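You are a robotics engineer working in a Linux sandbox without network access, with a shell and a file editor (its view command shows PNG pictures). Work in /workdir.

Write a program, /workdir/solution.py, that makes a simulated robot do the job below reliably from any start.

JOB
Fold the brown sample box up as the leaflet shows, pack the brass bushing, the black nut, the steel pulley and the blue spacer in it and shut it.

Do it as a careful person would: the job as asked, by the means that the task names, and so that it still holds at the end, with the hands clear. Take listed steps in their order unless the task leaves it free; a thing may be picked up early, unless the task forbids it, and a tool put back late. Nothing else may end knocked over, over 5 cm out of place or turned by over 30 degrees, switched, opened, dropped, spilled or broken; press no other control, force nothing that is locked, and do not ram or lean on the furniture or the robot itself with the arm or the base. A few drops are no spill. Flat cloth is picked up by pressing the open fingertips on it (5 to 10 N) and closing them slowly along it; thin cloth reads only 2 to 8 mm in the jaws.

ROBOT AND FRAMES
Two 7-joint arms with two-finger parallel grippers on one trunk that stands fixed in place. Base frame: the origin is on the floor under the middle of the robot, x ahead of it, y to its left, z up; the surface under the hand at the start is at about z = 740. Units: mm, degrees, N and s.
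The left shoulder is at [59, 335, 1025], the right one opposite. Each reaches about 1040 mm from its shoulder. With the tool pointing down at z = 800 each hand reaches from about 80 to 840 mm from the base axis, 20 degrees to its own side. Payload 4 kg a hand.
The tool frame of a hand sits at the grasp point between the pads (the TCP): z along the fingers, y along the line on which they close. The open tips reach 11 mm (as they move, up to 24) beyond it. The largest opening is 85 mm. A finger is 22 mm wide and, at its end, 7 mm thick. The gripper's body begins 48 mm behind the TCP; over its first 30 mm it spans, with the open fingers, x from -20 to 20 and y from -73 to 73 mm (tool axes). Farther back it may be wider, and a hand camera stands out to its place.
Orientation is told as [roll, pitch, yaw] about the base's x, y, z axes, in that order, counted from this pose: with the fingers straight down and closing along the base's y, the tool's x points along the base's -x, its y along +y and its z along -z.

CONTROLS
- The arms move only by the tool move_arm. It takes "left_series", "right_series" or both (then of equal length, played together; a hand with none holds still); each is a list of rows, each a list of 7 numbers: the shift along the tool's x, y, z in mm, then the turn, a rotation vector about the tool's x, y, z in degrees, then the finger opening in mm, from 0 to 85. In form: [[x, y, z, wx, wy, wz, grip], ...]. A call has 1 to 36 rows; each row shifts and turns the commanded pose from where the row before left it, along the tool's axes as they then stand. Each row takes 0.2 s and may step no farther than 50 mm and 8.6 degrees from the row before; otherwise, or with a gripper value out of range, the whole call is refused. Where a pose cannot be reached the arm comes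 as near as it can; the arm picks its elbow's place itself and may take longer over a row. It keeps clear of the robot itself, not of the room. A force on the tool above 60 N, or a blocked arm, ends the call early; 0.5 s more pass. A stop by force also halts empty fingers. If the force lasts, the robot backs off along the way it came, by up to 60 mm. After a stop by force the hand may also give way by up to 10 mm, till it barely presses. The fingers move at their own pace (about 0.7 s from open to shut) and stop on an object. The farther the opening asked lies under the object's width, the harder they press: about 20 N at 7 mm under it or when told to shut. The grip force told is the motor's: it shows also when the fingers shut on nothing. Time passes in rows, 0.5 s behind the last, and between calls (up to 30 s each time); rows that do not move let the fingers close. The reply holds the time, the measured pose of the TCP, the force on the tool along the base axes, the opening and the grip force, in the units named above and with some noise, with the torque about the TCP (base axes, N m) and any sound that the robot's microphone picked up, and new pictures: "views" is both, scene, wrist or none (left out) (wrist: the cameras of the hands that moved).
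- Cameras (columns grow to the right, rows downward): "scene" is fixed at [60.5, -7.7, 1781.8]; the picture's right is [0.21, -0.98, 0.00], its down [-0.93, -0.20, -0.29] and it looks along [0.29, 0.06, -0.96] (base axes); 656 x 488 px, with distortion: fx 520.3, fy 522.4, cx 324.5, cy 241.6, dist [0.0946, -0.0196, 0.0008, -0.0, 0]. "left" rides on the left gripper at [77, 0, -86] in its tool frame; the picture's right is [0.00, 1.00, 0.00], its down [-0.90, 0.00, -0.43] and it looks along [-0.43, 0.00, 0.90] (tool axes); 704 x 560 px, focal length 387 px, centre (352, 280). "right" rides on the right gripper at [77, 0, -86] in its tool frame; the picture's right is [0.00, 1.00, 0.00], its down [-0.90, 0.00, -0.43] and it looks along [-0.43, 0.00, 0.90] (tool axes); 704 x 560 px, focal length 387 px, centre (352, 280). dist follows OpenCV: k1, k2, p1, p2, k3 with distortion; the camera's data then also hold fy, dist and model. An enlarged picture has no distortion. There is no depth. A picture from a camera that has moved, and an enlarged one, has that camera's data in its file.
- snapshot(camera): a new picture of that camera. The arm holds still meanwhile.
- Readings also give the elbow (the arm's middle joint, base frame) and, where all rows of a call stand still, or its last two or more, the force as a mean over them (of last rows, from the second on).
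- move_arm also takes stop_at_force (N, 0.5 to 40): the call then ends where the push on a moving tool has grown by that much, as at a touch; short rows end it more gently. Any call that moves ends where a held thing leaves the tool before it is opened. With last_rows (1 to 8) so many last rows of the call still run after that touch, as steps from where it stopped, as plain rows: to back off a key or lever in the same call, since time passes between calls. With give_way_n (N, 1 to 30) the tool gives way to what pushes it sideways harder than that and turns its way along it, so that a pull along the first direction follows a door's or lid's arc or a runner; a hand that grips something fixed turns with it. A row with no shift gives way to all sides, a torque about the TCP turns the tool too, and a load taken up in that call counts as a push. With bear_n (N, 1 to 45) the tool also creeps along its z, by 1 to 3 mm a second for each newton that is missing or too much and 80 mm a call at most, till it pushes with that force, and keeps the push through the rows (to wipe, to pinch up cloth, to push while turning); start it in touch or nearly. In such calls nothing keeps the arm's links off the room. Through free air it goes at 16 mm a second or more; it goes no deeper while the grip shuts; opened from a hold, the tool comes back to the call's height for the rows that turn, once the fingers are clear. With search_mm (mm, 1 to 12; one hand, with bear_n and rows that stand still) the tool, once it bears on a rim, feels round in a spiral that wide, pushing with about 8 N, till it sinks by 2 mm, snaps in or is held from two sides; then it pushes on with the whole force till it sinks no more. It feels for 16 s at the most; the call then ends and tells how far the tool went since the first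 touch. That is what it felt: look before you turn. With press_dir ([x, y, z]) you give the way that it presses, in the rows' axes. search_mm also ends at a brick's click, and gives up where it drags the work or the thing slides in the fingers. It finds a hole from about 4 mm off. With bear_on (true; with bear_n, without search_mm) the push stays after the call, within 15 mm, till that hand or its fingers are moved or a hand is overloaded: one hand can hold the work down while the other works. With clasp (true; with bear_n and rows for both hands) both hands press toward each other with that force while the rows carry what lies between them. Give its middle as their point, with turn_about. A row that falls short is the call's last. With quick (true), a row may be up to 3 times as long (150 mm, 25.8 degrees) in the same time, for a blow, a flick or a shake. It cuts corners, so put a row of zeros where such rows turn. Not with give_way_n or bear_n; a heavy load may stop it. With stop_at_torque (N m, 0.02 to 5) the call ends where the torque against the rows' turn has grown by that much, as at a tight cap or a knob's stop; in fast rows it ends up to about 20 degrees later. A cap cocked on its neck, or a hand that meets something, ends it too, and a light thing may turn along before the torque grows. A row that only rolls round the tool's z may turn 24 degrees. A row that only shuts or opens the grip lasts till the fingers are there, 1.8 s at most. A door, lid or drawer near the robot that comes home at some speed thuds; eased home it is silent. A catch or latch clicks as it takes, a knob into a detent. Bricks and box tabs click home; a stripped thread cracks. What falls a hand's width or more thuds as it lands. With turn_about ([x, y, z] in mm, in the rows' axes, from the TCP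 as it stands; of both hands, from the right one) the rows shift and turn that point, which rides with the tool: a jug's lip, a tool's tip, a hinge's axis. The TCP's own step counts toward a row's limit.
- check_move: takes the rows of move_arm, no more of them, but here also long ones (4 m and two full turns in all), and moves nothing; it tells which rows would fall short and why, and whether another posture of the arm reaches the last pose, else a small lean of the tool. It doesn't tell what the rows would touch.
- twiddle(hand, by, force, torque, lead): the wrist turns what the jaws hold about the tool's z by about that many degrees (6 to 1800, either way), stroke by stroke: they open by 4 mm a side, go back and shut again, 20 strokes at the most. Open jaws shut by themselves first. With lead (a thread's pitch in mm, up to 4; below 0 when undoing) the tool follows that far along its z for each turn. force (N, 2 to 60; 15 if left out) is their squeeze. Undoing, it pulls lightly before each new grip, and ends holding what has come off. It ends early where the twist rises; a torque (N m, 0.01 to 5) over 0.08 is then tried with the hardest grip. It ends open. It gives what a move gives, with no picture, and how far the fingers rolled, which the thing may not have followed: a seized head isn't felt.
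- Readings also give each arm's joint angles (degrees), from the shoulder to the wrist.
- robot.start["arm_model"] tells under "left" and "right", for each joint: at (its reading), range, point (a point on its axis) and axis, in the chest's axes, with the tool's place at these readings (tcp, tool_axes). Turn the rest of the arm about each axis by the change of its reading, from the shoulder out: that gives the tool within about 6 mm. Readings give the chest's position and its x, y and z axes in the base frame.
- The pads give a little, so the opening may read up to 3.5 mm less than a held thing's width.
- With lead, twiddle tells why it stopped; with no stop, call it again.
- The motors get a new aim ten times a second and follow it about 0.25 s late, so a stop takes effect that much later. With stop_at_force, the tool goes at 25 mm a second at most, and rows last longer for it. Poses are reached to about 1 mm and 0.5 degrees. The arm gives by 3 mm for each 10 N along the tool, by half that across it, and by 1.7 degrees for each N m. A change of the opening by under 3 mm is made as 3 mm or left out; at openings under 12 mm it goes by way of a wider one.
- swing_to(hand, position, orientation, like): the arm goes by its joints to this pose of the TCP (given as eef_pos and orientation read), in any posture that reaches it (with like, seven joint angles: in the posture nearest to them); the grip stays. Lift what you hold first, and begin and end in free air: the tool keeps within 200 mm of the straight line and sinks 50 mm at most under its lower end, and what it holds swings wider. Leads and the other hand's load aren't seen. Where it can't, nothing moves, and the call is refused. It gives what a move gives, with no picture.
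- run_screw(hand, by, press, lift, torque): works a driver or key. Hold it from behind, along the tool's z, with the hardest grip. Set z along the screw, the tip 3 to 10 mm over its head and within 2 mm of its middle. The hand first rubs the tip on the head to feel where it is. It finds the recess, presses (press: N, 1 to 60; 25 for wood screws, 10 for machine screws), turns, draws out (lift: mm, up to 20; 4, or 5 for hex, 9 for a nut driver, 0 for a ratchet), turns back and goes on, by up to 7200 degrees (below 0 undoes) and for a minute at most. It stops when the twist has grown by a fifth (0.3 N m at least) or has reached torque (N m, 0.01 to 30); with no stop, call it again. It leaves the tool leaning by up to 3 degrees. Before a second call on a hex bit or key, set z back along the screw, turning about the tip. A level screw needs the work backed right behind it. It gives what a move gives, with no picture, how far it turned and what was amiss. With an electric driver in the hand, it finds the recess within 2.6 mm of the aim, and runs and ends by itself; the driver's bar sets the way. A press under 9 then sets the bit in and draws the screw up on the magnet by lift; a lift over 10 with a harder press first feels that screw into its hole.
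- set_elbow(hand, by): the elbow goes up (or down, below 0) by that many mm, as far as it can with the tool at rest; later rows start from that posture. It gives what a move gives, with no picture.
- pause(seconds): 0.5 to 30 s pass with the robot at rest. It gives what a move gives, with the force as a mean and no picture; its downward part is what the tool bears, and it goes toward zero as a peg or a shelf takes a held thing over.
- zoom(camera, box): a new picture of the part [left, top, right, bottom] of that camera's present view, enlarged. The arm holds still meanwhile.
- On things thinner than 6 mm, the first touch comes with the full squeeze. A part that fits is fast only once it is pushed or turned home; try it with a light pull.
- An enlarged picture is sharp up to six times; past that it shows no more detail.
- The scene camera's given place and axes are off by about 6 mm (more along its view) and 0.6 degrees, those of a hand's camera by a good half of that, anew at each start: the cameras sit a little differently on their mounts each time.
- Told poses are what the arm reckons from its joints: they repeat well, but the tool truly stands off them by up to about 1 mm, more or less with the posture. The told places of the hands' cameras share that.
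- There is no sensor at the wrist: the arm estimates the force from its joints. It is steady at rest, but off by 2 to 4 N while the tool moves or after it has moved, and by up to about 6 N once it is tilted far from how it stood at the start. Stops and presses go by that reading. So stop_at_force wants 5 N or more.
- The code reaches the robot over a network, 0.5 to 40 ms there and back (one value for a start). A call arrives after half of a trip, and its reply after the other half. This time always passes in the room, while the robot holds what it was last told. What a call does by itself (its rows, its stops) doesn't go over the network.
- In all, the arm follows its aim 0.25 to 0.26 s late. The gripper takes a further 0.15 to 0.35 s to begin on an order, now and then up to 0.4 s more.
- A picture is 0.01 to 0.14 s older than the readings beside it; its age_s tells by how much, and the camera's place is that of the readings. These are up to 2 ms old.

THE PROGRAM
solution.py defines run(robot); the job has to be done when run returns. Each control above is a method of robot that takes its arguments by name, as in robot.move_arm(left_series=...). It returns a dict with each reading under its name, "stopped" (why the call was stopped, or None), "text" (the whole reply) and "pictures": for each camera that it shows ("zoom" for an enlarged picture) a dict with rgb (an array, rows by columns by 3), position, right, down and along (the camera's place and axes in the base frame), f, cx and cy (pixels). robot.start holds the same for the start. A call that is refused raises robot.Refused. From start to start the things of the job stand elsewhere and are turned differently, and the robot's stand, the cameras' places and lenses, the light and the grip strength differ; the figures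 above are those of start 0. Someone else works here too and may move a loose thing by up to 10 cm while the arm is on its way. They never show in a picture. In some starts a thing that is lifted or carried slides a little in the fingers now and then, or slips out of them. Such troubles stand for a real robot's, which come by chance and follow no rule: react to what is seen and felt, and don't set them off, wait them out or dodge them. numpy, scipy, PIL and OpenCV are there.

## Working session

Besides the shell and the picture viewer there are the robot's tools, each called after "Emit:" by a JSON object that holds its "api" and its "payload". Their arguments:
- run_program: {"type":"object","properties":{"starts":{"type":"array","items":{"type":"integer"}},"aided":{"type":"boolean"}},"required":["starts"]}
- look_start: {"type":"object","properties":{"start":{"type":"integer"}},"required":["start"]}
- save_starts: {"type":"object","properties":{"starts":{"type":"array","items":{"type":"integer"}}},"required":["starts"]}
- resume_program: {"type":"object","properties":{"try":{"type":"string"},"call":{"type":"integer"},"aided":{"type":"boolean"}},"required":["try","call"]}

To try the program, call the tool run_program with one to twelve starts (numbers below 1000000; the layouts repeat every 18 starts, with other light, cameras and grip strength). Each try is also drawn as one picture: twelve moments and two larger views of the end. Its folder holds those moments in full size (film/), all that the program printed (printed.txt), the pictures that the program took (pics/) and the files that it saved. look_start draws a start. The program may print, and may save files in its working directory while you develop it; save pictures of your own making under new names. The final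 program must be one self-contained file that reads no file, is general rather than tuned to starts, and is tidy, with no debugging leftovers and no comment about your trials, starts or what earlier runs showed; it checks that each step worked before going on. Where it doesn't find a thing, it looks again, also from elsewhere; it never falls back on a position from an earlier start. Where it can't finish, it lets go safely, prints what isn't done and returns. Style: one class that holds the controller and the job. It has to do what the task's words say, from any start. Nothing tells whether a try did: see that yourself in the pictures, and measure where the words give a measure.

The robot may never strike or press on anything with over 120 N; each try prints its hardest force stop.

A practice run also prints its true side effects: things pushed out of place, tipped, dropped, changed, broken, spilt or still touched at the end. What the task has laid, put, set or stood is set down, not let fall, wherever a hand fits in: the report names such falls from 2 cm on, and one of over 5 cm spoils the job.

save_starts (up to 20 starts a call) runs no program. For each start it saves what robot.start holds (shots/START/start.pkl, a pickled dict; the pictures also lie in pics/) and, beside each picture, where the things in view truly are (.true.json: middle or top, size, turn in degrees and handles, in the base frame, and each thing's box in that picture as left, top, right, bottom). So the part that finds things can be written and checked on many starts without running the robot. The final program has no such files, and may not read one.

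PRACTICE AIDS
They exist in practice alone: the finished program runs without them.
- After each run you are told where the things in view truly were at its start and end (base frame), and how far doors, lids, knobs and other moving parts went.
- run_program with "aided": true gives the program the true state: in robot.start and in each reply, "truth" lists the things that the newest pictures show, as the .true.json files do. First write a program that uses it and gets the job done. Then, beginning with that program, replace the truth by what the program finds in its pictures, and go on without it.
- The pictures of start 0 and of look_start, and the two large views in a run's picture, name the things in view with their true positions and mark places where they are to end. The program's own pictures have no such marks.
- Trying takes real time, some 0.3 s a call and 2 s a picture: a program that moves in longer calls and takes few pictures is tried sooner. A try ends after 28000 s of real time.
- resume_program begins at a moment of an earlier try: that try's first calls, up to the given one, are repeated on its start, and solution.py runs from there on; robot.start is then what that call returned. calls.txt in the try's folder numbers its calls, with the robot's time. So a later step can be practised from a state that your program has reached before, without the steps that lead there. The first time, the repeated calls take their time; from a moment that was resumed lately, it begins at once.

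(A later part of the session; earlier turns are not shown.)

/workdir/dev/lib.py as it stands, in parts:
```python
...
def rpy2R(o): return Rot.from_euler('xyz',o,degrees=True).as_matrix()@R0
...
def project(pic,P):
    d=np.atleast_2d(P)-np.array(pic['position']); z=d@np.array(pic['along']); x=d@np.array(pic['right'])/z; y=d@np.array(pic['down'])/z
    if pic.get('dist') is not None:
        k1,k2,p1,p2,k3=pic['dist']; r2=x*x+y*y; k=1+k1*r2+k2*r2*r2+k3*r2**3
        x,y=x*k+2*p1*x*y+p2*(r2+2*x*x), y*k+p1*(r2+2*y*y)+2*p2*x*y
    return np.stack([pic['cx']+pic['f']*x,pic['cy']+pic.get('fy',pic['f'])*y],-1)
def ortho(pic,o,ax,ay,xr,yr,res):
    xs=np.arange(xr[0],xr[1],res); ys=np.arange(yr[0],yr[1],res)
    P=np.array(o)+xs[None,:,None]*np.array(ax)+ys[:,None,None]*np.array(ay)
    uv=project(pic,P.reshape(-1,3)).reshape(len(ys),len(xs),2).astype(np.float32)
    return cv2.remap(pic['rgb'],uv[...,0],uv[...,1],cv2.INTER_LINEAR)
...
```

```bash
cd /workdir; cat dev/devrun.py dev/lib.py dev/go.sh dev/cat.py; cat solution.py
```

```text
import sys, os, pickle, numpy as np, time
np.set_printoptions(precision=1, suppress=True, linewidth=200)
SHORT={'left side':'Ls','right side':'Rs','left front ear':'Lfe','right front ear':'Rfe','left back ear':'Lbe','right back ear':'Rbe','front wall':'fw','wall top':'wt','inner wall':'iw','back wall':'bw','lid':'lid','left lid wing':'Lw','right lid wing':'Rw','lid flap':'flap'}
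PIV={'fw':(0,-76.7),'bw':(0,76.7),'Ls':(-81.6,0),'Rs':(81.6,0)}
def make(Job):
  class Dev(Job):
    calls=0; shown={}; elbow=0; truth_seen=None
    def call(s,name,**kw):
        r=Job.call(s,name,**kw); s.calls+=1
        if s.truth_seen is None: s.truth_seen={}
        for t in r.get('truth') or []:
            n=t['name'].replace('brown sample box ','')
            s.truth_seen[SHORT.get(n,n)]=dict(t,call=s.calls)
        if 'left_elbow' in r:
            e=max(r['left_elbow'][1],-r['right_elbow'][1])
            if e>max(s.elbow,430): print('  !elbow',s.calls,r['left_elbow'],r['right_elbow']); s.elbow=e+10
        extra=[l for l in r['text'].split('\n') if l and not any(l.startswith(k) for k in('time','left_','right_','chest','left joints','right joints','hardest','stops so','stopped in'))]
        if name not in('snapshot','zoom') and (extra or (r['stopped'] and 'stop_at_force' not in kw)): print(f'  !{s.calls}',(r['stopped'] or '')[:90],*[e[:170] for e in extra])
        return r
    def swing(s,hand,p,R):
        q0=np.array(s.state[hand+'_joint angles']); t0=s.state['time']; Job.swing(s,hand,p,R); q1=np.array(s.state[hand+'_joint angles'])
        A=[s.arm(hand,q0+t*(q1-q0)) for t in np.linspace(0,1,11)]
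        T=np.array([a[0]+24*a[1][:,2] for a in A]); dev=T-np.linspace(T[0],T[-1],11)
        sag=min(T[0,2],T[-1,2])-T[:,2].min(); err=np.linalg.norm(s.measured(hand)[0]-p)
        if sag>36 or np.abs(dev[:,:2]).max()>45 or err>2.5: print(f'  !swing {s.calls} {hand} sag {sag:.0f} dev {np.abs(dev).max(0)} err {err:.1f} t {s.state["time"]-t0:.1f}',q1)
    def fresh(s): return {k:v for k,v in (s.truth_seen or {}).items() if v['call']==s.calls}
    def report(s,what,hands=True):
        T=s.fresh(); b=T.get('brown sample box')
        ang=' '.join(f"{k}={T[k]['now']:.0f}" for k in SHORT.values() if k in T and abs(T[k]['now']-s.shown.get(k,0))>=1.5)
        s.shown={**s.shown,**{k:T[k]['now'] for k in SHORT.values() if k in T and abs(T[k]['now']-s.shown.get(k,0))>=1.5}}
        box=f"box{s.local(np.array(b['centre']))} t{b['tilt']}" if b and s.origin is not None else ''
        F=' '.join(f"{'f' if h==s.front else 'b'}{np.round(s.force(h)).astype(int)}" for h in('left','right') if np.linalg.norm(s.force(h))>3.5)
        print(f'{s.calls} {what}: {ang} {box} {F}')
    def peek(s,what,*cams):
        T={}
        for c in cams or ('scene',s.front):
            s.call('snapshot',camera=c); T.update(s.fresh())
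        for v in T.values(): v['call']=s.calls
        s.report(what)
    def true_pose(s):
        T=s.truth_seen; b=T['brown sample box']
        A=[(0,0)]; Bp=[b['centre'][:2]]
        for k,p in PIV.items():
            if k in T and T[k]['call']==b['call']: A.append(p); Bp.append(T[k]['pivot'][:2])
        A=np.array(A,float); Bp=np.array(Bp,float)
        yaw=np.radians(b['yaw'])
        if len(A)>2:
            a=A-A.mean(0); c=Bp-Bp.mean(0); y2=np.arctan2((a[:,0]*c[:,1]-a[:,1]*c[:,0]).sum(),(a*c).sum())
            yaw+=np.clip((y2-yaw+np.pi)%(2*np.pi)-np.pi,-0.0087,0.0087)
        R=np.array([[np.cos(yaw),-np.sin(yaw)],[np.sin(yaw),np.cos(yaw)]])
        o=(Bp-A@R.T).mean(0)
        sg=1 if R[0,0]>0 else -1
        return np.array([*o,740.3]),np.array([[sg*R[0,0],R[0,1],0],[sg*R[1,0],R[1,1],0],[0,0,1]]),sg
    def true_observe(s,cams=('scene',)):
        T={}
        for c in ('left','right')+tuple(cams): s.call('snapshot',camera=c); T.update(s.fresh())
        for v in T.values(): v['call']=s.calls
        s.origin,s.axes,s.sg=s.true_pose()
        s.front,s.back=('left','right') if s.sg<0 else ('right','left')
        s.report('seen')
    def true_angle(s,what,side=0):
        lr='R' if side*s.sg>0 else 'L'
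        return s.truth_seen[{'side':lr+'s','wing':lr+'w'}.get(what,what)]['now']
    def true_part(s,name): return np.array(s.truth_seen[name]['centre'],float)
    def key(s): return '/workdir/dev/state/%.1f_%s.pkl'%(s.state['time'],'_'.join('%.0f'%v for v in s.state['left_joint angles'][:4]+s.state['right_joint angles'][:4]))
    def mark(s,name):
        os.makedirs('/workdir/dev/state',exist_ok=True)
        pickle.dump({k:v for k,v in s.__dict__.items() if k not in('robot',)},open(s.key(),'wb'))
        print(f'== {name} @call {s.calls} t={s.state["time"]:.0f}')
    def restore(s):
        if s.state['time']>0:
            import glob
            vec=lambda k: np.array([float(v) for v in os.path.basename(k)[:-4].split('_')])
            me=vec(s.key())
            k=min(glob.glob('/workdir/dev/state/*.pkl'),key=lambda k:(round(np.abs(vec(k)-me).sum(),1),-os.path.getmtime(k)))
            if np.abs(vec(k)-me).sum()>0.5: print('restore mismatch',k,me)
            s.__dict__.update(pickle.load(open(k,'rb'))); return True
    def stages(s,*names):
        for n in names:
            s.mark(n); getattr(s,n)()
        s.mark('end')
  if not hasattr(Job,'observe'):
    Dev.observe=Dev.true_observe; Dev.angle=Dev.true_angle; Dev.find_part=Dev.true_part
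  return Dev
import numpy as np, time, pickle, cv2
from scipy.spatial.transform import Rotation as Rot, Slerp
np.set_printoptions(precision=1, suppress=True, linewidth=160)
R0=np.diag([-1.,1,-1])
def rpy2R(o): return Rot.from_euler('xyz',o,degrees=True).as_matrix()@R0
def R2rpy(R): return Rot.from_matrix(R@R0).as_euler('xyz',degrees=True)
def rot(axis,deg):
    a=np.array(axis,float); return Rot.from_rotvec(a/np.linalg.norm(a)*np.radians(deg)).as_matrix()
def unit(v): v=np.array(v,float); return v/np.linalg.norm(v)
X,Y,Z=np.eye(3)
def frame(z,x=None,y=None):
    z=unit(z)
    if x is not None:
        x=unit(np.array(x,float)-np.dot(x,z)*z); y=np.cross(z,x)
    else:
        y=unit(np.array(y,float)-np.dot(y,z)*z); x=np.cross(y,z)
    return np.column_stack([x,y,z])
class Dev:
    def __init__(s,robot):
        s.r=robot; s.last=robot.start; s.truth={}; s.cmd={}; s.grip={}
        s.note(robot.start)
        for h in('left','right'):
            s.cmd[h]=s.pose(h); s.grip[h]=float(np.clip(s.last[h+'_width'],0,85))
            if s.grip[h]<2: s.grip[h]=0.
    def note(s,r):
        s.last={**s.last,**r}
        for t in r.get('truth',[]) or []: s.truth[t['name'].replace('brown sample box','box').replace('box ','')]=dict(t,time=r.get('time'))
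        return r
    def pose(s,h): return np.array(s.last[h+'_eef_pos'],float), rpy2R(s.last[h+'_orientation'])
    def force(s,h): return np.array(s.last[h+'_contact_force'],float)
    def sync(s,h): s.cmd[h]=s.pose(h)
    def rows(s,h,way,step=40,turn=8):
        p,R=s.cmd[h]; g=s.grip[h]; out=[]
        for w in way:
            p1=p if w[0] is None else np.array(w[0],float); R1=R if len(w)<2 or w[1] is None else w[1]
            g1=g if len(w)<3 or w[2] is None else w[2]
            rv=Rot.from_matrix(R.T@R1).as_rotvec(degrees=True)
            n=max(1,int(np.ceil(max(np.linalg.norm(p1-p)/step,np.linalg.norm(rv)/turn)-1e-6)))
            d=(p1-p)/n
            for k in range(n):
                row=[*(R.T@d),*(rv/n),float(g1)]
                p=p+d; R=R@Rot.from_rotvec(rv/n,degrees=True).as_matrix()
                out.append((row,p,R))
            g=g1
        return out
    def go(s,left=None,right=None,step=40,turn=8,say=None,**kw):
        ser={h:s.rows(h,w,step,turn) for h,w in(('left',left),('right',right)) if w is not None}
        n=max(len(v) for v in ser.values())
        for h,v in ser.items():
            while len(v)<n: v.append(([0,0,0,0,0,0,v[-1][0][6]],v[-1][1],v[-1][2]))
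        for i in range(0,n,36):
            r=s.note(s.r.move_arm(**{h+'_series':[[float(x) for x in q[0]] for q in v[i:i+36]] for h,v in ser.items()},**kw))
            for h,v in ser.items():
                q=v[i:i+36][-1]; s.cmd[h]=(q[1],q[2]); s.grip[h]=q[0][6]
            if r['stopped']: break
        extra=[l for l in r['text'].split('\n') if not any(l.startswith(k) for k in('time','left_','right_','chest','left joints','right joints','hardest','stops so','stopped in'))]
        for h in ser:
            e=s.pose(h)[0]-s.cmd[h][0]
            if say is not None or r['stopped'] or np.linalg.norm(e)>4:
                print(f"[{r['time']:.1f}] {say} {h} p={s.pose(h)[0]} err={e} F={s.force(h)} w={s.last[h+'_width']}",(r['stopped'] or '')[:70],*[e for e in extra if e])
            if r['stopped'] or 'bear_n' in kw: s.sync(h)
        return r
    def m(s,h,*way,**kw): return s.go(**{h:list(way)},**kw)
    def swing(s,h,p,R,like=None):
        kw={} if like is None else dict(like=like)
        r=s.note(s.r.swing_to(hand=h,position=[float(x) for x in p],orientation=[float(x) for x in R2rpy(R)],**kw)); s.sync(h); return r
    def snap(s,cam='scene'): return s.note(s.r.snapshot(camera=cam))
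    def zoom(s,cam,box): return s.note(s.r.zoom(camera=cam,box=[float(x) for x in box]))
    def angles(s):
        t=s.last.get('time')
        print('   angles',{k:v['now'] for k,v in s.truth.items() if 'now' in v and v['time']==t}, 'box',[s.truth['box'].get(k) for k in('centre','yaw','tilt')] if 'box' in s.truth and s.truth['box']['time']==t else None)
    def boxframe(s):
        b=s.truth['box']; return np.array([*b['centre'][:2],740.]), rot(Z,b['yaw'])
def project(pic,P):
    d=np.atleast_2d(P)-np.array(pic['position']); z=d@np.array(pic['along']); x=d@np.array(pic['right'])/z; y=d@np.array(pic['down'])/z
    if pic.get('dist') is not None:
        k1,k2,p1,p2,k3=pic['dist']; r2=x*x+y*y; k=1+k1*r2+k2*r2*r2+k3*r2**3
        x,y=x*k+2*p1*x*y+p2*(r2+2*x*x), y*k+p1*(r2+2*y*y)+2*p2*x*y
    return np.stack([pic['cx']+pic['f']*x,pic['cy']+pic.get('fy',pic['f'])*y],-1)
def ortho(pic,o,ax,ay,xr,yr,res):
    xs=np.arange(xr[0],xr[1],res); ys=np.arange(yr[0],yr[1],res)
    P=np.array(o)+xs[None,:,None]*np.array(ax)+ys[:,None,None]*np.array(ay)
    uv=project(pic,P.reshape(-1,3)).reshape(len(ys),len(xs),2).astype(np.float32)
    return cv2.remap(pic['rgb'],uv[...,0],uv[...,1],cv2.INTER_LINEAR)
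def loadpic(path):
    import json
    d=json.load(open(path.replace('.png','.json'))); d['rgb']=cv2.imread(path)[...,::-1].copy(); return d

class Kin:
    def __init__(s,m,chest=(0,0,1024.8)):
        s.at=np.array(m['at']); s.rng=np.array(m['range']); s.pt=np.array(m['point'])+chest; s.ax=np.array(m['axis']); s.ax/=np.linalg.norm(s.ax,axis=1)[:,None]
        s.tcp=np.array(m['tcp'])+chest; s.R=np.array(m['tool_axes']).T
    def fk(s,q):
        R=np.eye(3); t=np.zeros(3); pts=[]; axs=[]
        for Rk,p,a in zip(Rot.from_rotvec(s.ax*np.radians(np.array(q)-s.at)[:,None]).as_matrix(),s.pt,s.ax):
            pts.append(R@p+t); axs.append(R@a); t=t+R@(p-Rk@p); R=R@Rk
        return R@s.tcp+t,R@s.R,np.array(pts),np.array(axs)
    def ik(s,p,R,q0,ey=None):
        q=np.array(q0,float)
        for it in range(60):
            p1,R1,pts,axs=s.fk(q)
            e=np.r_[p-p1,300*Rot.from_matrix(R@R1.T).as_rotvec()]
            J=np.vstack([np.cross(axs,p1-pts).T,300*axs.T])
            if ey is not None:
                Je=np.zeros(7); Je[:3]=np.cross(axs[:3],pts[3]-pts[:3])[:,1]
                J=np.vstack([J,0.3*Je]); e=np.r_[e,0.3*(ey-pts[3,1])]
            if np.linalg.norm(e)<0.1: break
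            dq=np.degrees(J.T@np.linalg.solve(J@J.T+100*np.eye(len(e)),e))
            q=np.clip(q+dq*min(1,20/np.abs(dq).max()),s.rng[:,0]+3,s.rng[:,1]-3)
        return q,np.linalg.norm(e[:6]),pts
    def best(s,p,R,ey):
        out=[]
        for j7 in(-120,0,120):
            q,e,pts=s.ik(p,R,[15,25,-10,90,0,70,j7],ey); out.append((e+abs(q[6])*0.01,q,e,pts))
        return min(out,key=lambda a:a[0])[1:]
def _sw(s,h,p,R,ey=None):
    if not hasattr(s,'kin'):
        m=pickle.load(open('/workdir/shots/0/start.pkl','rb'))['arm_model']; s.kin={k:Kin(v) for k,v in m.items()}
    q,e,pts=s.kin[h].best(p,R,(330 if h=='left' else -330) if ey is None else ey)
    r=s.swing(h,p,R,like=[float(x) for x in q])
    print(f"[{r['time']:.1f}] swing",h,'want',q,round(e,1),'got',r[h+'_joint angles'],r[h+'_elbow'],r['stopped'] or '')
Dev.sw=_sw
def _angles(s,*names):
    T=s.last.get('truth') or []
    print('   ',{t['name'][17:]:t['now'] for t in T if 'now' in t and 'sample' in t['name'] and (abs(t['now'])>0.5)},[(t['centre'],t['yaw'],t['tilt']) for t in T if t['name']=='brown sample box'])
Dev.angles=_angles
def ext(w): return 11+np.sqrt(57.5**2-(37-(85-w)/2)**2)-44
#!/bin/bash
# usage: go.sh stage1 stage2 ...
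l=$(printf "'%s'," "$@")
cat > /workdir/solution.py <<F
import sys; sys.path.insert(0,'/workdir/dev')
import job, devrun
def run(robot):
    j=devrun.make(job.Job)(robot); j.restore()
    j.stages($l)
F
import sys,glob,cv2,numpy as np
run=glob.glob(f'/workdir/runs/{sys.argv[1]}_*')[0]
fs=sorted(f for f in glob.glob(run+'/pics/*.png') if '/000_' not in f)
a=int(sys.argv[2]) if len(sys.argv)>2 else 0; b=int(sys.argv[3]) if len(sys.argv)>3 else len(fs)
w=int(sys.argv[4]) if len(sys.argv)>4 else 600
print(len(fs)); fs=fs[a:b]; print([f.split('/')[-1][:-4] for f in fs])
ims=[cv2.resize(cv2.imread(f),(w,int(w*.78)),interpolation=cv2.INTER_AREA) for f in fs]
for i,f in zip(ims,fs): cv2.putText(i,f.split('/')[-1][:-4],(4,16),0,0.5,(0,255,255),1)
n=min(1800//w,len(ims))
while len(ims)%n: ims.append(ims[0]*0)
cv2.imwrite('/workdir/pics/a.png',np.vstack([np.hstack(ims[k:k+n]) for k in range(0,len(ims),n)]))
import sys; sys.path.insert(0,'/workdir/dev')
import job, devrun
def run(robot):
    j=devrun.make(job.Job)(robot); j.restore()
    j.stages('shut_half','shut_test',)
```

```bash
cd /workdir; ls pics shots/3 shots/3/pics runs/045_start12 runs/045_start12/* | head -120; nproc; free -g; python -c "import cv2,scipy,numpy;print(cv2.__version__,scipy.__version__,numpy.__version__)"
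```

```text
runs/045_start12/calls.txt
runs/045_start12/film.png
runs/045_start12/printed.txt
runs/045_start12/solution.py

pics:
a.png
sheet0.png
sheet1.png
sheet2.png

runs/045_start12:
calls.txt
film
film.png
pics
printed.txt
solution.py

runs/045_start12/film:
00_651s.png
01_690s.png
02_771s.png
03_783s.png
04_810s.png
05_812s.png
06_816s.png
07_817s.png
08_821s.png
09_822s.png
10_843s.png
11_843s.png

runs/045_start12/pics:
445_scene.json
445_scene.png
455_scene.json
455_scene.png
456_right.json
456_right.png
460_scene.json
460_scene.png
461_right.json
461_right.png
463_scene.json
463_scene.png
464_right.json
464_right.png
466_scene.json
466_scene.png
467_right.json
467_right.png
469_scene.json
469_scene.png
470_right.json
470_right.png
472_scene.json
472_scene.png
473_right.json
473_right.png
474_left.json
474_left.png
476_scene.json
476_scene.png
477_right.json
477_right.png
479_scene.json
479_scene.png
480_right.json
480_right.png
482_scene.json
482_scene.png
483_right.json
483_right.png
486_scene.json
486_scene.png
487_right.json
487_right.png
488_left.json
488_left.png
490_scene.json
490_scene.png

shots/3:
pics
start.pkl

shots/3/pics:
000_left.json
000_left.png
000_left.true.json
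000_right.json
000_right.png
000_right.true.json
000_scene.json
000_scene.png
000_scene.true.json
2
               total        used        free      shared  buff/cache   available
Mem:               3           0           3           0           0           3
Swap:              0           0           0
4.12.0 1.16.1 2.3.5
```

View /workdir/start0/pics/000_scene.png

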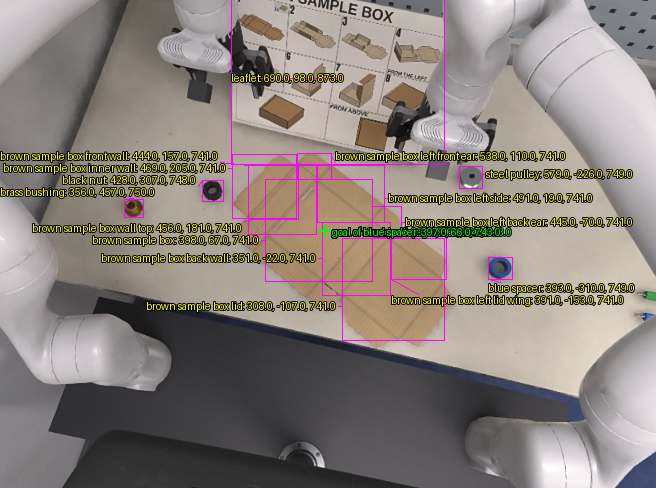

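```bash
cd /workdir; ls runs/002_start0/pics runs/003_start0/pics runs/004_start12/pics; cat shots/3/pics/000_scene.true.json | head -c 3500
```

```text
runs/002_start0/pics:
000_left.json
000_left.png
000_right.json
000_right.png
000_scene.json
000_scene.png
004_scene.json
004_scene.png
005_zoom.json
005_zoom.png
006_zoom.json
006_zoom.png
007_zoom.json
007_zoom.png
008_zoom.json
008_zoom.png
009_zoom.json
009_zoom.png
010_zoom.json
010_zoom.png

runs/003_start0/pics:
000_left.json
000_left.png
000_right.json
000_right.png
000_scene.json
000_scene.png
002_right.json
002_right.png
003_right.json
003_right.png
005_right.json
005_right.png
006_right.json
006_right.png
007_right.json
007_right.png
007_scene.json
007_scene.png

runs/004_start12/pics:
000_left.json
000_left.png
000_right.json
000_right.png
000_scene.json
000_scene.png
002_left.json
002_left.png
002_right.json
002_right.png
002_scene.json
002_scene.png
020_right.json
020_right.png
021_scene.json
021_scene.png
{"time_s": 0.0, "things": [{"name": "brown sample box", "centre": [385.0, 141.0, 741.0], "size": [163.0, 153.0, 3.0], "yaw": 5.0, "tilt": 0, "foot_top_z": [740.0, 743.0], "box": [265, 230, 353, 323]}, {"name": "brass bushing", "centre": [518.0, 502.0, 750.0], "size": [38.0, 38.0, 20.0], "yaw": -176.0, "tilt": 0, "foot_top_z": [740.0, 760.0], "box": [106, 191, 128, 212]}, {"name": "brown sample box inside", "top": [385.0, 143.0, 743.0], "size": [136.0, 116.0], "yaw": 5.0}, {"name": "black nut", "centre": [575.0, 376.0, 748.0], "size": [40.0, 40.0, 17.0], "yaw": -138.0, "tilt": 0, "foot_top_z": [740.0, 757.0], "box": [175, 163, 199, 185]}, {"name": "steel pulley", "centre": [382.0, -255.0, 749.0], "size": [44.0, 44.0, 18.0], "yaw": 53.0, "tilt": 0, "foot_top_z": [740.0, 758.0], "box": [515, 268, 544, 294]},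 {"name": "blue spacer", "centre": [620.0, 88.0, 749.0], "size": [42.0, 42.0, 18.0], "yaw": -141.0, "tilt": 0, "foot_top_z": [740.0, 758.0], "box": [328, 143, 350, 166]}, {"name": "brown sample box inner wall", "centre": [397.0, -14.0, 741.0], "handles": [[399.0, -29.0, 741.0]], "moves": "turns", "axis": [-1.0, -0.08, 0.0], "pivot": [396.0, 10.0, 741.0], "now": 0.0, "shut_open": [90.0, 0.0], "box": [376, 230, 410, 314]}, {"name": "brown sample box wall top", "centre": [395.0, 13.0, 741.0], "moves": "turns", "axis": [-1.0, -0.08, 0.0], "pivot": [395.0, 17.0, 741.0], "now": -0.0, "shut_open": [90.0, 0.0], "box": [373, 230, 384, 315]}, {"name": "brown sample box right front ear", "centre": [498.0, 47.0, 741.0], "handles": [[496.0, 24.0, 741.0]], "moves": "turns", "axis": [-1.0, -0.08, 0.0], "pivot": [497.0, 76.0, 741.0], "now": -0.0, "shut_open": [90.0, 0.0], "box": [344, 206, 377, 229]}, {"name": "brown sample box front wall", "centre": [393.0, 40.0, 741.0], "moves": "turns", "axis": [-1.0, -0.08, 0.0], "pivot": [391.0, 64.0, 741.0], "now": -0.0, "shut_open": [90.0, 0.0], "box": [347, 227, 380, 318]}, {"name": "brown sample box right lid wing", "centre": [464.0, 347.0, 741.0], "handles": [[477.0, 359.0, 741.0]], "moves": "turns", "axis": [0.08, -1.0, 0.0], "pivot": [446.0, 343.0, 741.0], "now": 0.0, "shut_open": [90.0, 0.0], "box": [165, 219, 236, 242]}, {"name": "brown sample box lid flap", "centre": [362.0, 427.0, 741.0], "handles": [[361.0, 439.0, 741.0]], "moves": "turns", "axis": [1.0, 0.08, 0.0], "pivot": [364.0, 408.0, 741.0], "now": 0.0, "shut_open": [90.0, 0.0], "box": [137, 246, 161, 324]}, {"name": "brown sample box lid", "centre": [369.0, 336.0, 741.0], "moves": "turns", "axis": [1.0, 0.08, 0.0], "pivot": [375.0, 265.0, 741.0], "now": 0.0, "shut_open": [90.0, 0.0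], "box": [159, 238, 241, 327]}, {"name": "brown sample box left front ear", "centre": [288.0, 30.0, 741.0], "handles": [[300.0, 8.0, 741.0]], "moves": "turns", "axis": [-1.0, -0.08, 0.0], "pivot": [285.0, 59.0, 741.0], "now": -0.0, "shut_open": [90.0, 0.0], "box": [352, 317, 387, 344]}, {"name": "brown sample box right back ear", "centre": [482.0, 249.0, 741.0], "handles": [[476.0, 269.0, 741.0]], "moves": "turns", "axis": [1.0, 0.08, 0.0], "pivot": [485.0, 222.0, 741.0], "now": 0.0, "shut_open": [90.0, 0.0], "box": [237, 211, 267, 234]}, {"name": "brown sample box right side", "centre": [490.0, 149.0, 741.0], "moves": "turns", "axis": [0.08, -1.0, 0.0], "pivot": [466.0, 147.0, 741.0], "now": -0.0, "shut_open": [90.0, 0.0], "box": [265, 206, 346, 234]}]}
```

View /workdir/runs/002_start0/pics/005_zoom.png

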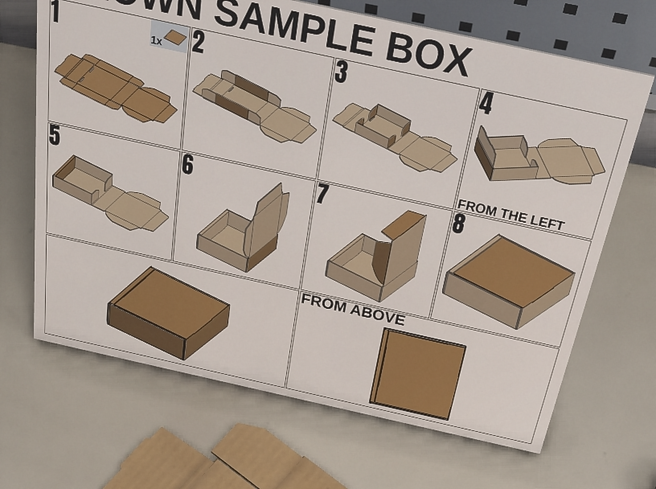

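View /workdir/runs/045_start12/film.png

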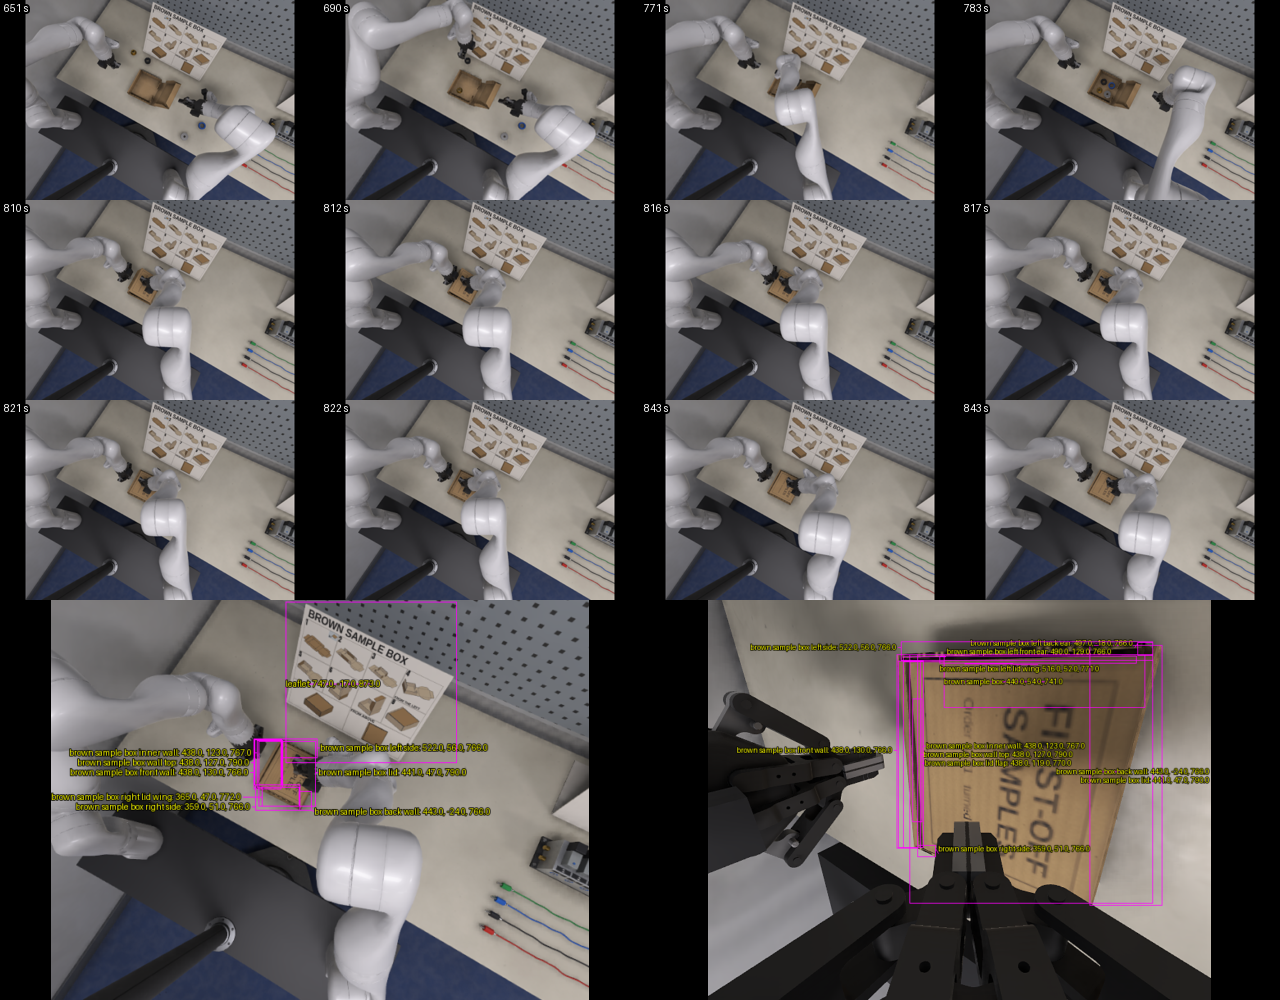

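```bash
cd /workdir; cat dev/map.py; python - <<'E'
import cv2,numpy as np
ims=[cv2.resize(cv2.imread(f'shots/{i}/pics/000_scene.png'),(328,244),interpolation=cv2.INTER_AREA) for i in range(18)]
for i,m in enumerate(ims): cv2.putText(m,str(i),(4,20),0,0.7,(0,255,255),2)
cv2.imwrite('pics/a.png',np.vstack([np.hstack(ims[k:k+6]) for k in range(0,18,6)]))
ims=[cv2.resize(cv2.imread(f'shots/{i}/pics/000_left.png'),(328,260),interpolation=cv2.INTER_AREA) for i in range(18)]
for i,m in enumerate(ims): cv2.putText(m,str(i),(4,20),0,0.7,(0,255,255),2)
cv2.imwrite('pics/b.png',np.vstack([np.hstack(ims[k:k+6]) for k in range(0,18,6)]))
E
```

```text
import sys; sys.path.insert(0,'dev')
from lib import *
import json
tiles=[]
for i in range(18):
    s=pickle.load(open(f'shots/{i}/start.pkl','rb'))
    T={}
    for c in('scene','left','right'):
        for t in json.load(open(f'shots/{i}/pics/000_{c}.true.json'))['things']: T[t['name']]=t
    L=T.get('leaflet',{})
    print(i,L.get('centre'),L.get('yaw'),s['left_eef_pos'],s['left_orientation'][2],s['right_eef_pos'],s['right_orientation'][2],s['pictures']['scene']['position'],s['pictures']['scene']['f'], [k for k in T if 'sample' not in k and k not in('leaflet','brass bushing','black nut','steel pulley','blue spacer')][:2])
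    im=ortho(s['pictures']['scene'],[0,0,740],-Y,-X,(-900,700),(-1000,-50),3.3)[...,::-1].copy()
    for v in range(200,1000,200):
        y=int((1000-v)/3.3); cv2.line(im,(0,y),(im.shape[1],y),(0,0,255),1)
    for v in range(-600,900,300):
        x=int((900-v)/3.3); cv2.line(im,(x,0),(x,im.shape[0]),(0,0,255),1)
    cv2.putText(im,str(i),(5,25),0,0.8,(0,255,255),2)
    tiles.append(im)
tiles+= [tiles[0]*0]*2
cv2.imwrite('pics/a.png',np.vstack([np.hstack(tiles[k*4:k*4+4]) for k in range(5)]))
```

View /workdir/pics/a.png

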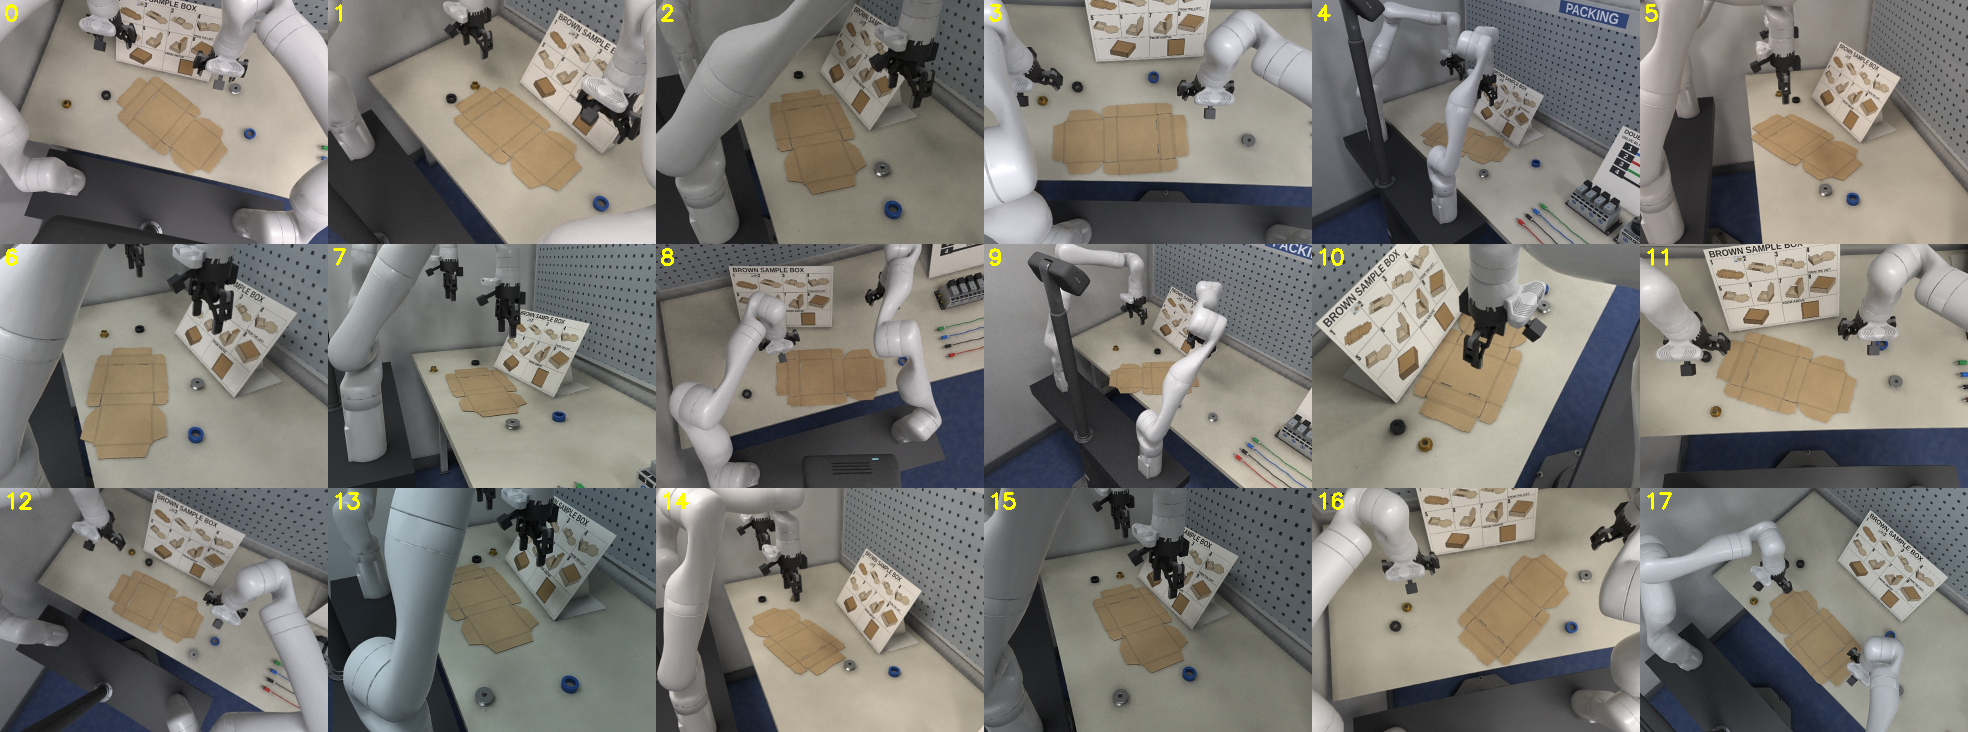

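View /workdir/pics/b.png

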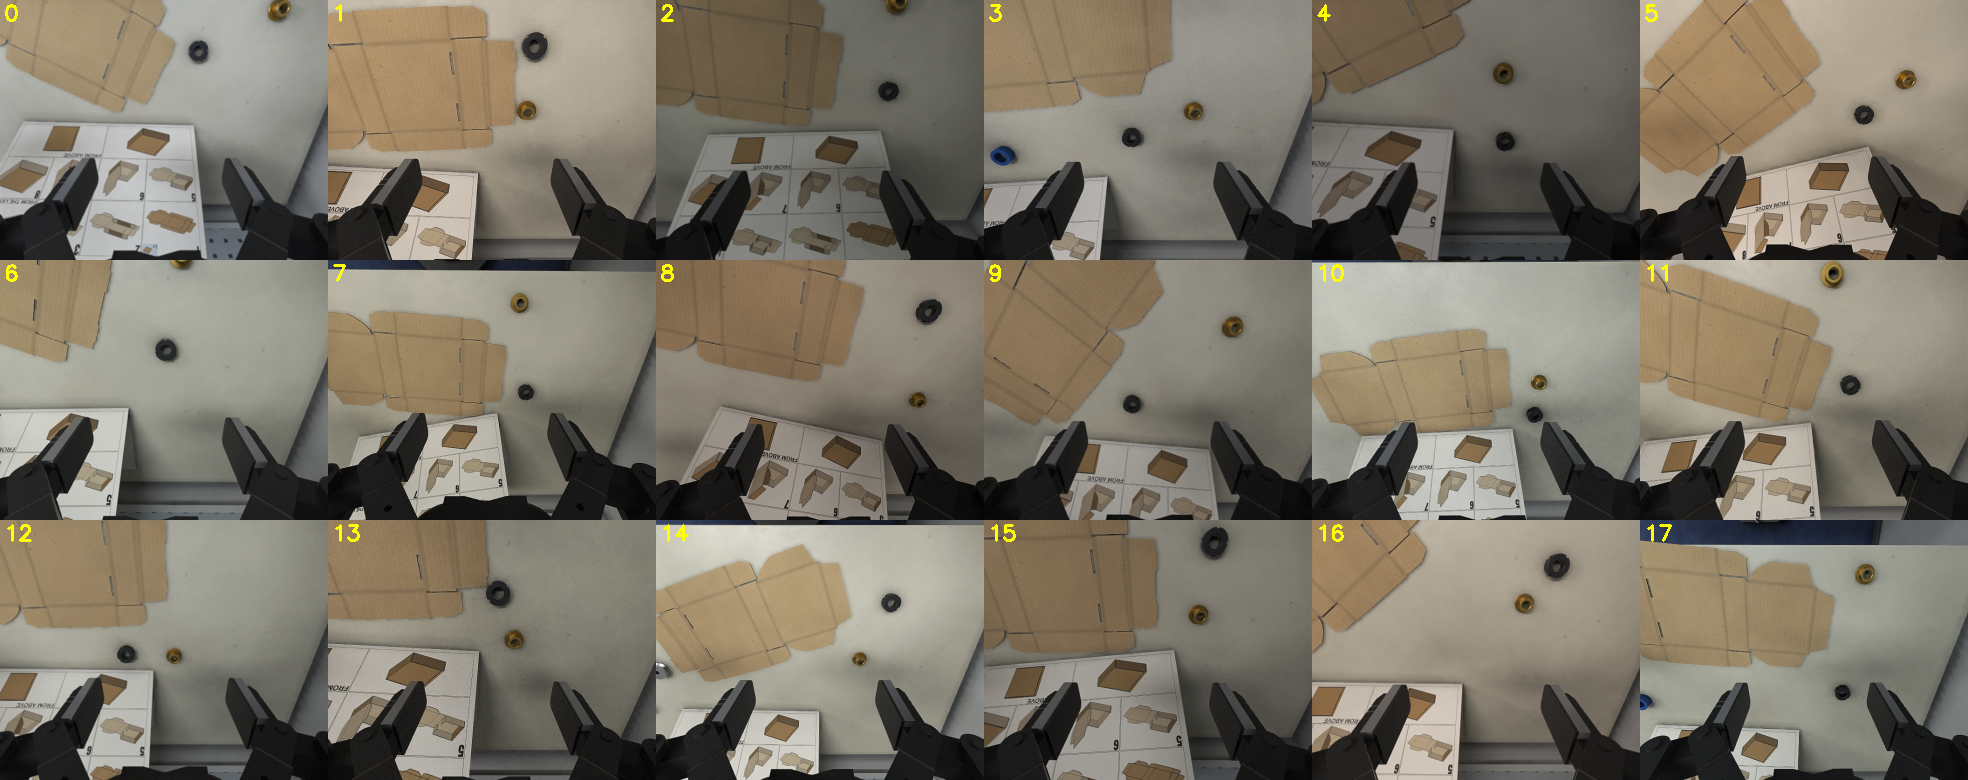

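```bash
cd /workdir
python - <<'E'
import sys; sys.path.insert(0,'dev')
from lib import *
import json
for i in range(18):
    s=pickle.load(open(f'shots/{i}/start.pkl','rb'))
    out=[]
    for h in('left','right'):
        p=s['pictures'][h]; R=rpy2R(s[h+'_orientation'])
        out.append((p['rgb'].shape[:2],round(p['f'],1),p['cx'],p['cy'],p.get('dist'),np.round(R.T@(np.array(p['position'])-s[h+'_eef_pos'])),np.round(R.T@p['along'],2)))
    if i<1: print(s['pictures']['left'].keys())
    print(i,*out[0],'|',out[1][1],out[1][4], s['chest position'])
E
```

```text
dict_keys(['position', 'right', 'down', 'along', 'f', 'cx', 'cy', 'age_s', 'rgb'])
0 (560, 704) 386.8 352.0 280.0 None [ 78.   1. -85.] [-0.4 -0.   0.9] | 386.8 None [0.1, 0.0, 1024.8]
1 (560, 704) 386.8 352.0 280.0 None [ 77.  -1. -85.] [-0.4 -0.   0.9] | 386.8 None [-0.2, -0.0, 1024.9]
2 (560, 704) 386.8 352.0 280.0 None [ 77.   1. -85.] [-0.4  0.   0.9] | 386.8 None [-0.0, -0.0, 1024.7]
3 (560, 704) 386.8 352.0 280.0 None [ 76.   1. -85.] [-0.4  0.   0.9] | 386.8 None [0.0, 0.0, 1024.9]
4 (560, 704) 386.8 352.0 280.0 None [ 78.  -1. -85.] [-0.4  0.   0.9] | 386.8 None [-0.2, 0.0, 1024.8]
5 (560, 704) 386.8 352.0 280.0 None [ 78.  -1. -85.] [-0.4  0.   0.9] | 386.8 None [0.0, -0.1, 1024.8]
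6 (560, 704) 386.8 352.0 280.0 None [ 76.   0. -85.] [-0.4  0.   0.9] | 386.8 None [0.0, 0.0, 1024.7]
7 (560, 704) 386.8 352.0 280.0 None [ 76.   1. -85.] [-0.4 -0.   0.9] | 386.8 None [-0.1, -0.1, 1024.8]
8 (560, 704) 386.8 352.0 280.0 None [ 76.  -1. -85.] [-0.4 -0.   0.9] | 386.8 None [0.0, -0.0, 1024.7]
9 (560, 704) 386.8 352.0 280.0 None [ 76.   0. -85.] [-0.4 -0.   0.9] | 386.8 None [-0.0, 0.0, 1024.7]
10 (560, 704) 386.8 352.0 280.0 None [ 76.   1. -85.] [-0.4  0.   0.9] | 386.8 None [0.2, -0.0, 1024.9]
11 (560, 704) 386.8 352.0 280.0 None [ 78.   0. -85.] [-0.4  0.   0.9] | 386.8 None [0.1, 0.1, 1024.9]
12 (560, 704) 386.8 352.0 280.0 None [ 76.   0. -85.] [-0.4  0.   0.9] | 386.8 None [0.0, -0.0, 1024.7]
13 (560, 704) 386.8 352.0 280.0 None [ 76.  -1. -85.] [-0.4  0.   0.9] | 386.8 None [0.1, -0.2, 1024.8]
14 (560, 704) 386.8 352.0 280.0 None [ 76.  -1. -85.] [-0.4  0.   0.9] | 386.8 None [-0.0, -0.0, 1024.9]
15 (560, 704) 386.8 352.0 280.0 None [ 77.  -1. -85.] [-0.4 -0.   0.9] | 386.8 None [-0.1, 0.2, 1024.9]
16 (560, 704) 386.8 352.0 280.0 None [ 77.   0. -86.] [-0.4  0.   0.9] | 386.8 None [0.2, 0.1, 1024.8]
17 (560, 704) 386.8 352.0 280.0 None [ 77.   1. -85.] [-0.4  0.   0.9] | 386.8 None [0.0, 0.1, 1024.9]
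```

```bash
cd /workdir; python - <<'E'
import sys; sys.path.insert(0,'dev')
from lib import *
import json
rows={}
for i in range(18):
    s=pickle.load(open(f'shots/{i}/start.pkl','rb'))
    for h in('left','right'):
        p=s['pictures'][h]
        for t in json.load(open(f'shots/{i}/pics/000_{h}.true.json'))['things']:
            if t['name'] in('brass bushing','black nut','steel pulley','blue spacer'):
                c=np.array(t['centre']); uv=project(p,c)[0]
                if 30<uv[0]<674 and 30<uv[1]<500:
                    im=ortho(p,c,X,Y,(-45,45),(-45,45),0.75)
                    rows.setdefault(t['name'],[]).append(im[...,::-1])
print({k:len(v) for k,v in rows.items()})
n=15
cv2.imwrite('pics/a.png',np.vstack([np.hstack((v+[v[0]*0]*n)[:n]) for v in rows.values()]))
E
```

```text
{'black nut': 18, 'steel pulley': 15, 'blue spacer': 17, 'brass bushing': 15}
```

View /workdir/pics/a.png

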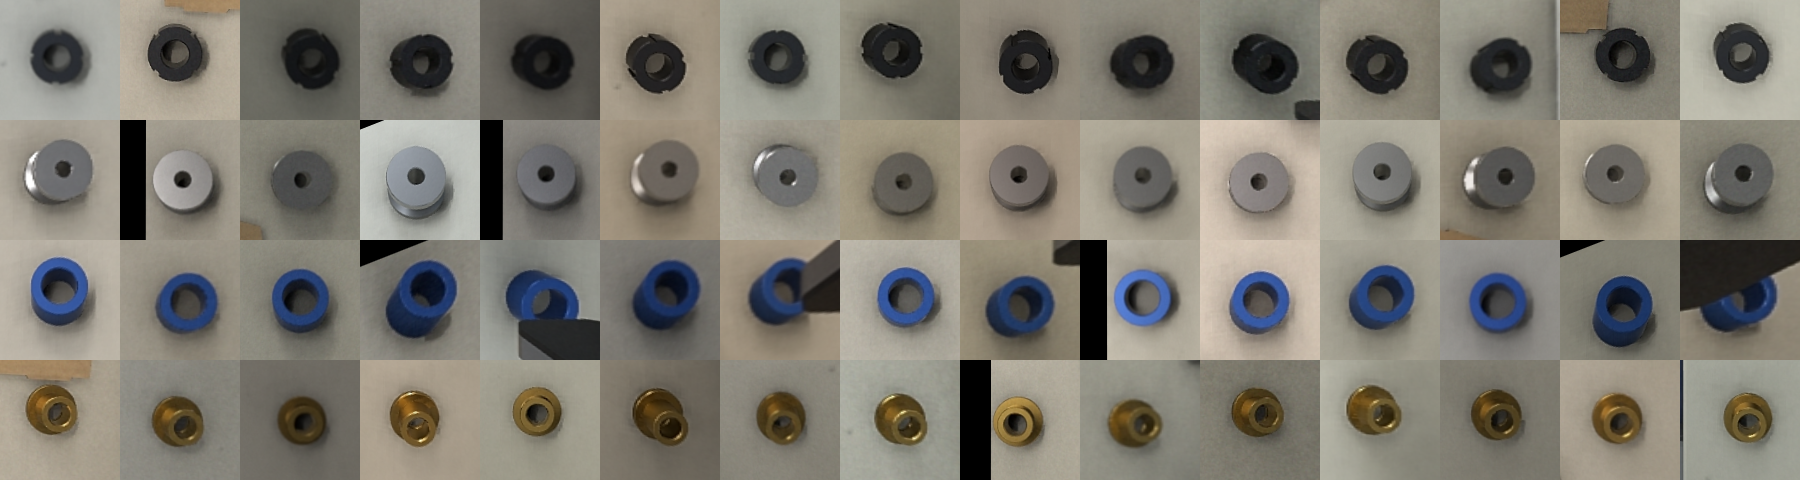

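```bash
cd /workdir; python - <<'E'
import sys; sys.path.insert(0,'dev')
from lib import *
import json
np.set_printoptions(precision=2)
rows={}
def ring(p,c,r0,r1):
    a=np.linspace(0,6.28,60); P=np.array([[c[0]+r*np.cos(t),c[1]+r*np.sin(t),c[2]] for r in np.linspace(r0,r1,4) for t in a])
    uv=np.round(project(p,P)).astype(int); uv=np.clip(uv,0,[703,559])
    return np.median(p['rgb'][uv[:,1],uv[:,0]].astype(float),0)
for i in range(18):
    s=pickle.load(open(f'shots/{i}/start.pkl','rb'))
    for h in('left','right'):
        p=s['pictures'][h]
        im=p['rgb'][:320].reshape(-1,3).astype(float); 
        w=(im[:,0]-im[:,2])/(im[:,0]+im[:,2]+1); br=im.sum(1); ok=br>0.6*np.percentile(br,80)
        lo=np.percentile(w[ok],25); T=np.median(im[ok&(np.abs(w-lo)<0.04)],0)
        def feat(c,T): c=c/T; return [(c[0]-c[2])/(c[0]+c[2]),(2*c[1]-c[0]-c[2])/c.sum(),c.mean()]
        for t in json.load(open(f'shots/{i}/pics/000_{h}.true.json'))['things']:
            c=np.array(t.get('centre',[0,0,0]),float); uv=project(p,c)[0]
            if not(30<uv[0]<674 and 30<uv[1]<330): continue
            if t['name'] in('brass bushing','black nut','steel pulley','blue spacer'):
                top=c+[0,0,0 if 'brass' in t['name'] else 9]
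                rows.setdefault(t['name'],[]).append(feat(ring(p,top,*{'brass bushing':(8,16),'black nut':(13,17),'steel pulley':(9,19),'blue spacer':(15,19)}[t['name']]),T))
                rows.setdefault('table',[]).append(feat(ring(p,c,35,45),T))
                if 'pulley' in t['name']: rows.setdefault('bore',[]).append(feat(ring(p,top,0,3),T))
            if t['name'] in('brown sample box','brown sample box lid'): rows.setdefault('card',[]).append(feat(ring(p,c,10,40),T))
for k,v in rows.items(): v=np.array(v); print(k,len(v),v.min(0),np.median(v,0),v.max(0))
E
```

```text
card 40 [0.16 0.   0.67] [0.17 0.01 0.84] [0.19 0.02 0.96]
black nut 16 [-0.14 -0.04  0.17] [-0.1  -0.03  0.25] [-0.01  0.    0.49]
table 58 [-0.01 -0.01  0.8 ] [-0.    0.    0.97] [0.01 0.01 1.08]
steel pulley 15 [-0.08 -0.03  0.53] [-0.05 -0.02  0.64] [-0.04 -0.01  1.05]
bore 15 [-0.04 -0.02  0.18] [0.01 0.   0.31] [0.03 0.03 0.64]
blue spacer 12 [-0.6  -0.2   0.43] [-0.53 -0.16  0.51] [-0.26 -0.12  0.84]
brass bushing 15 [0.3  0.06 0.33] [0.38 0.08 0.44] [0.46 0.12 0.62]
```

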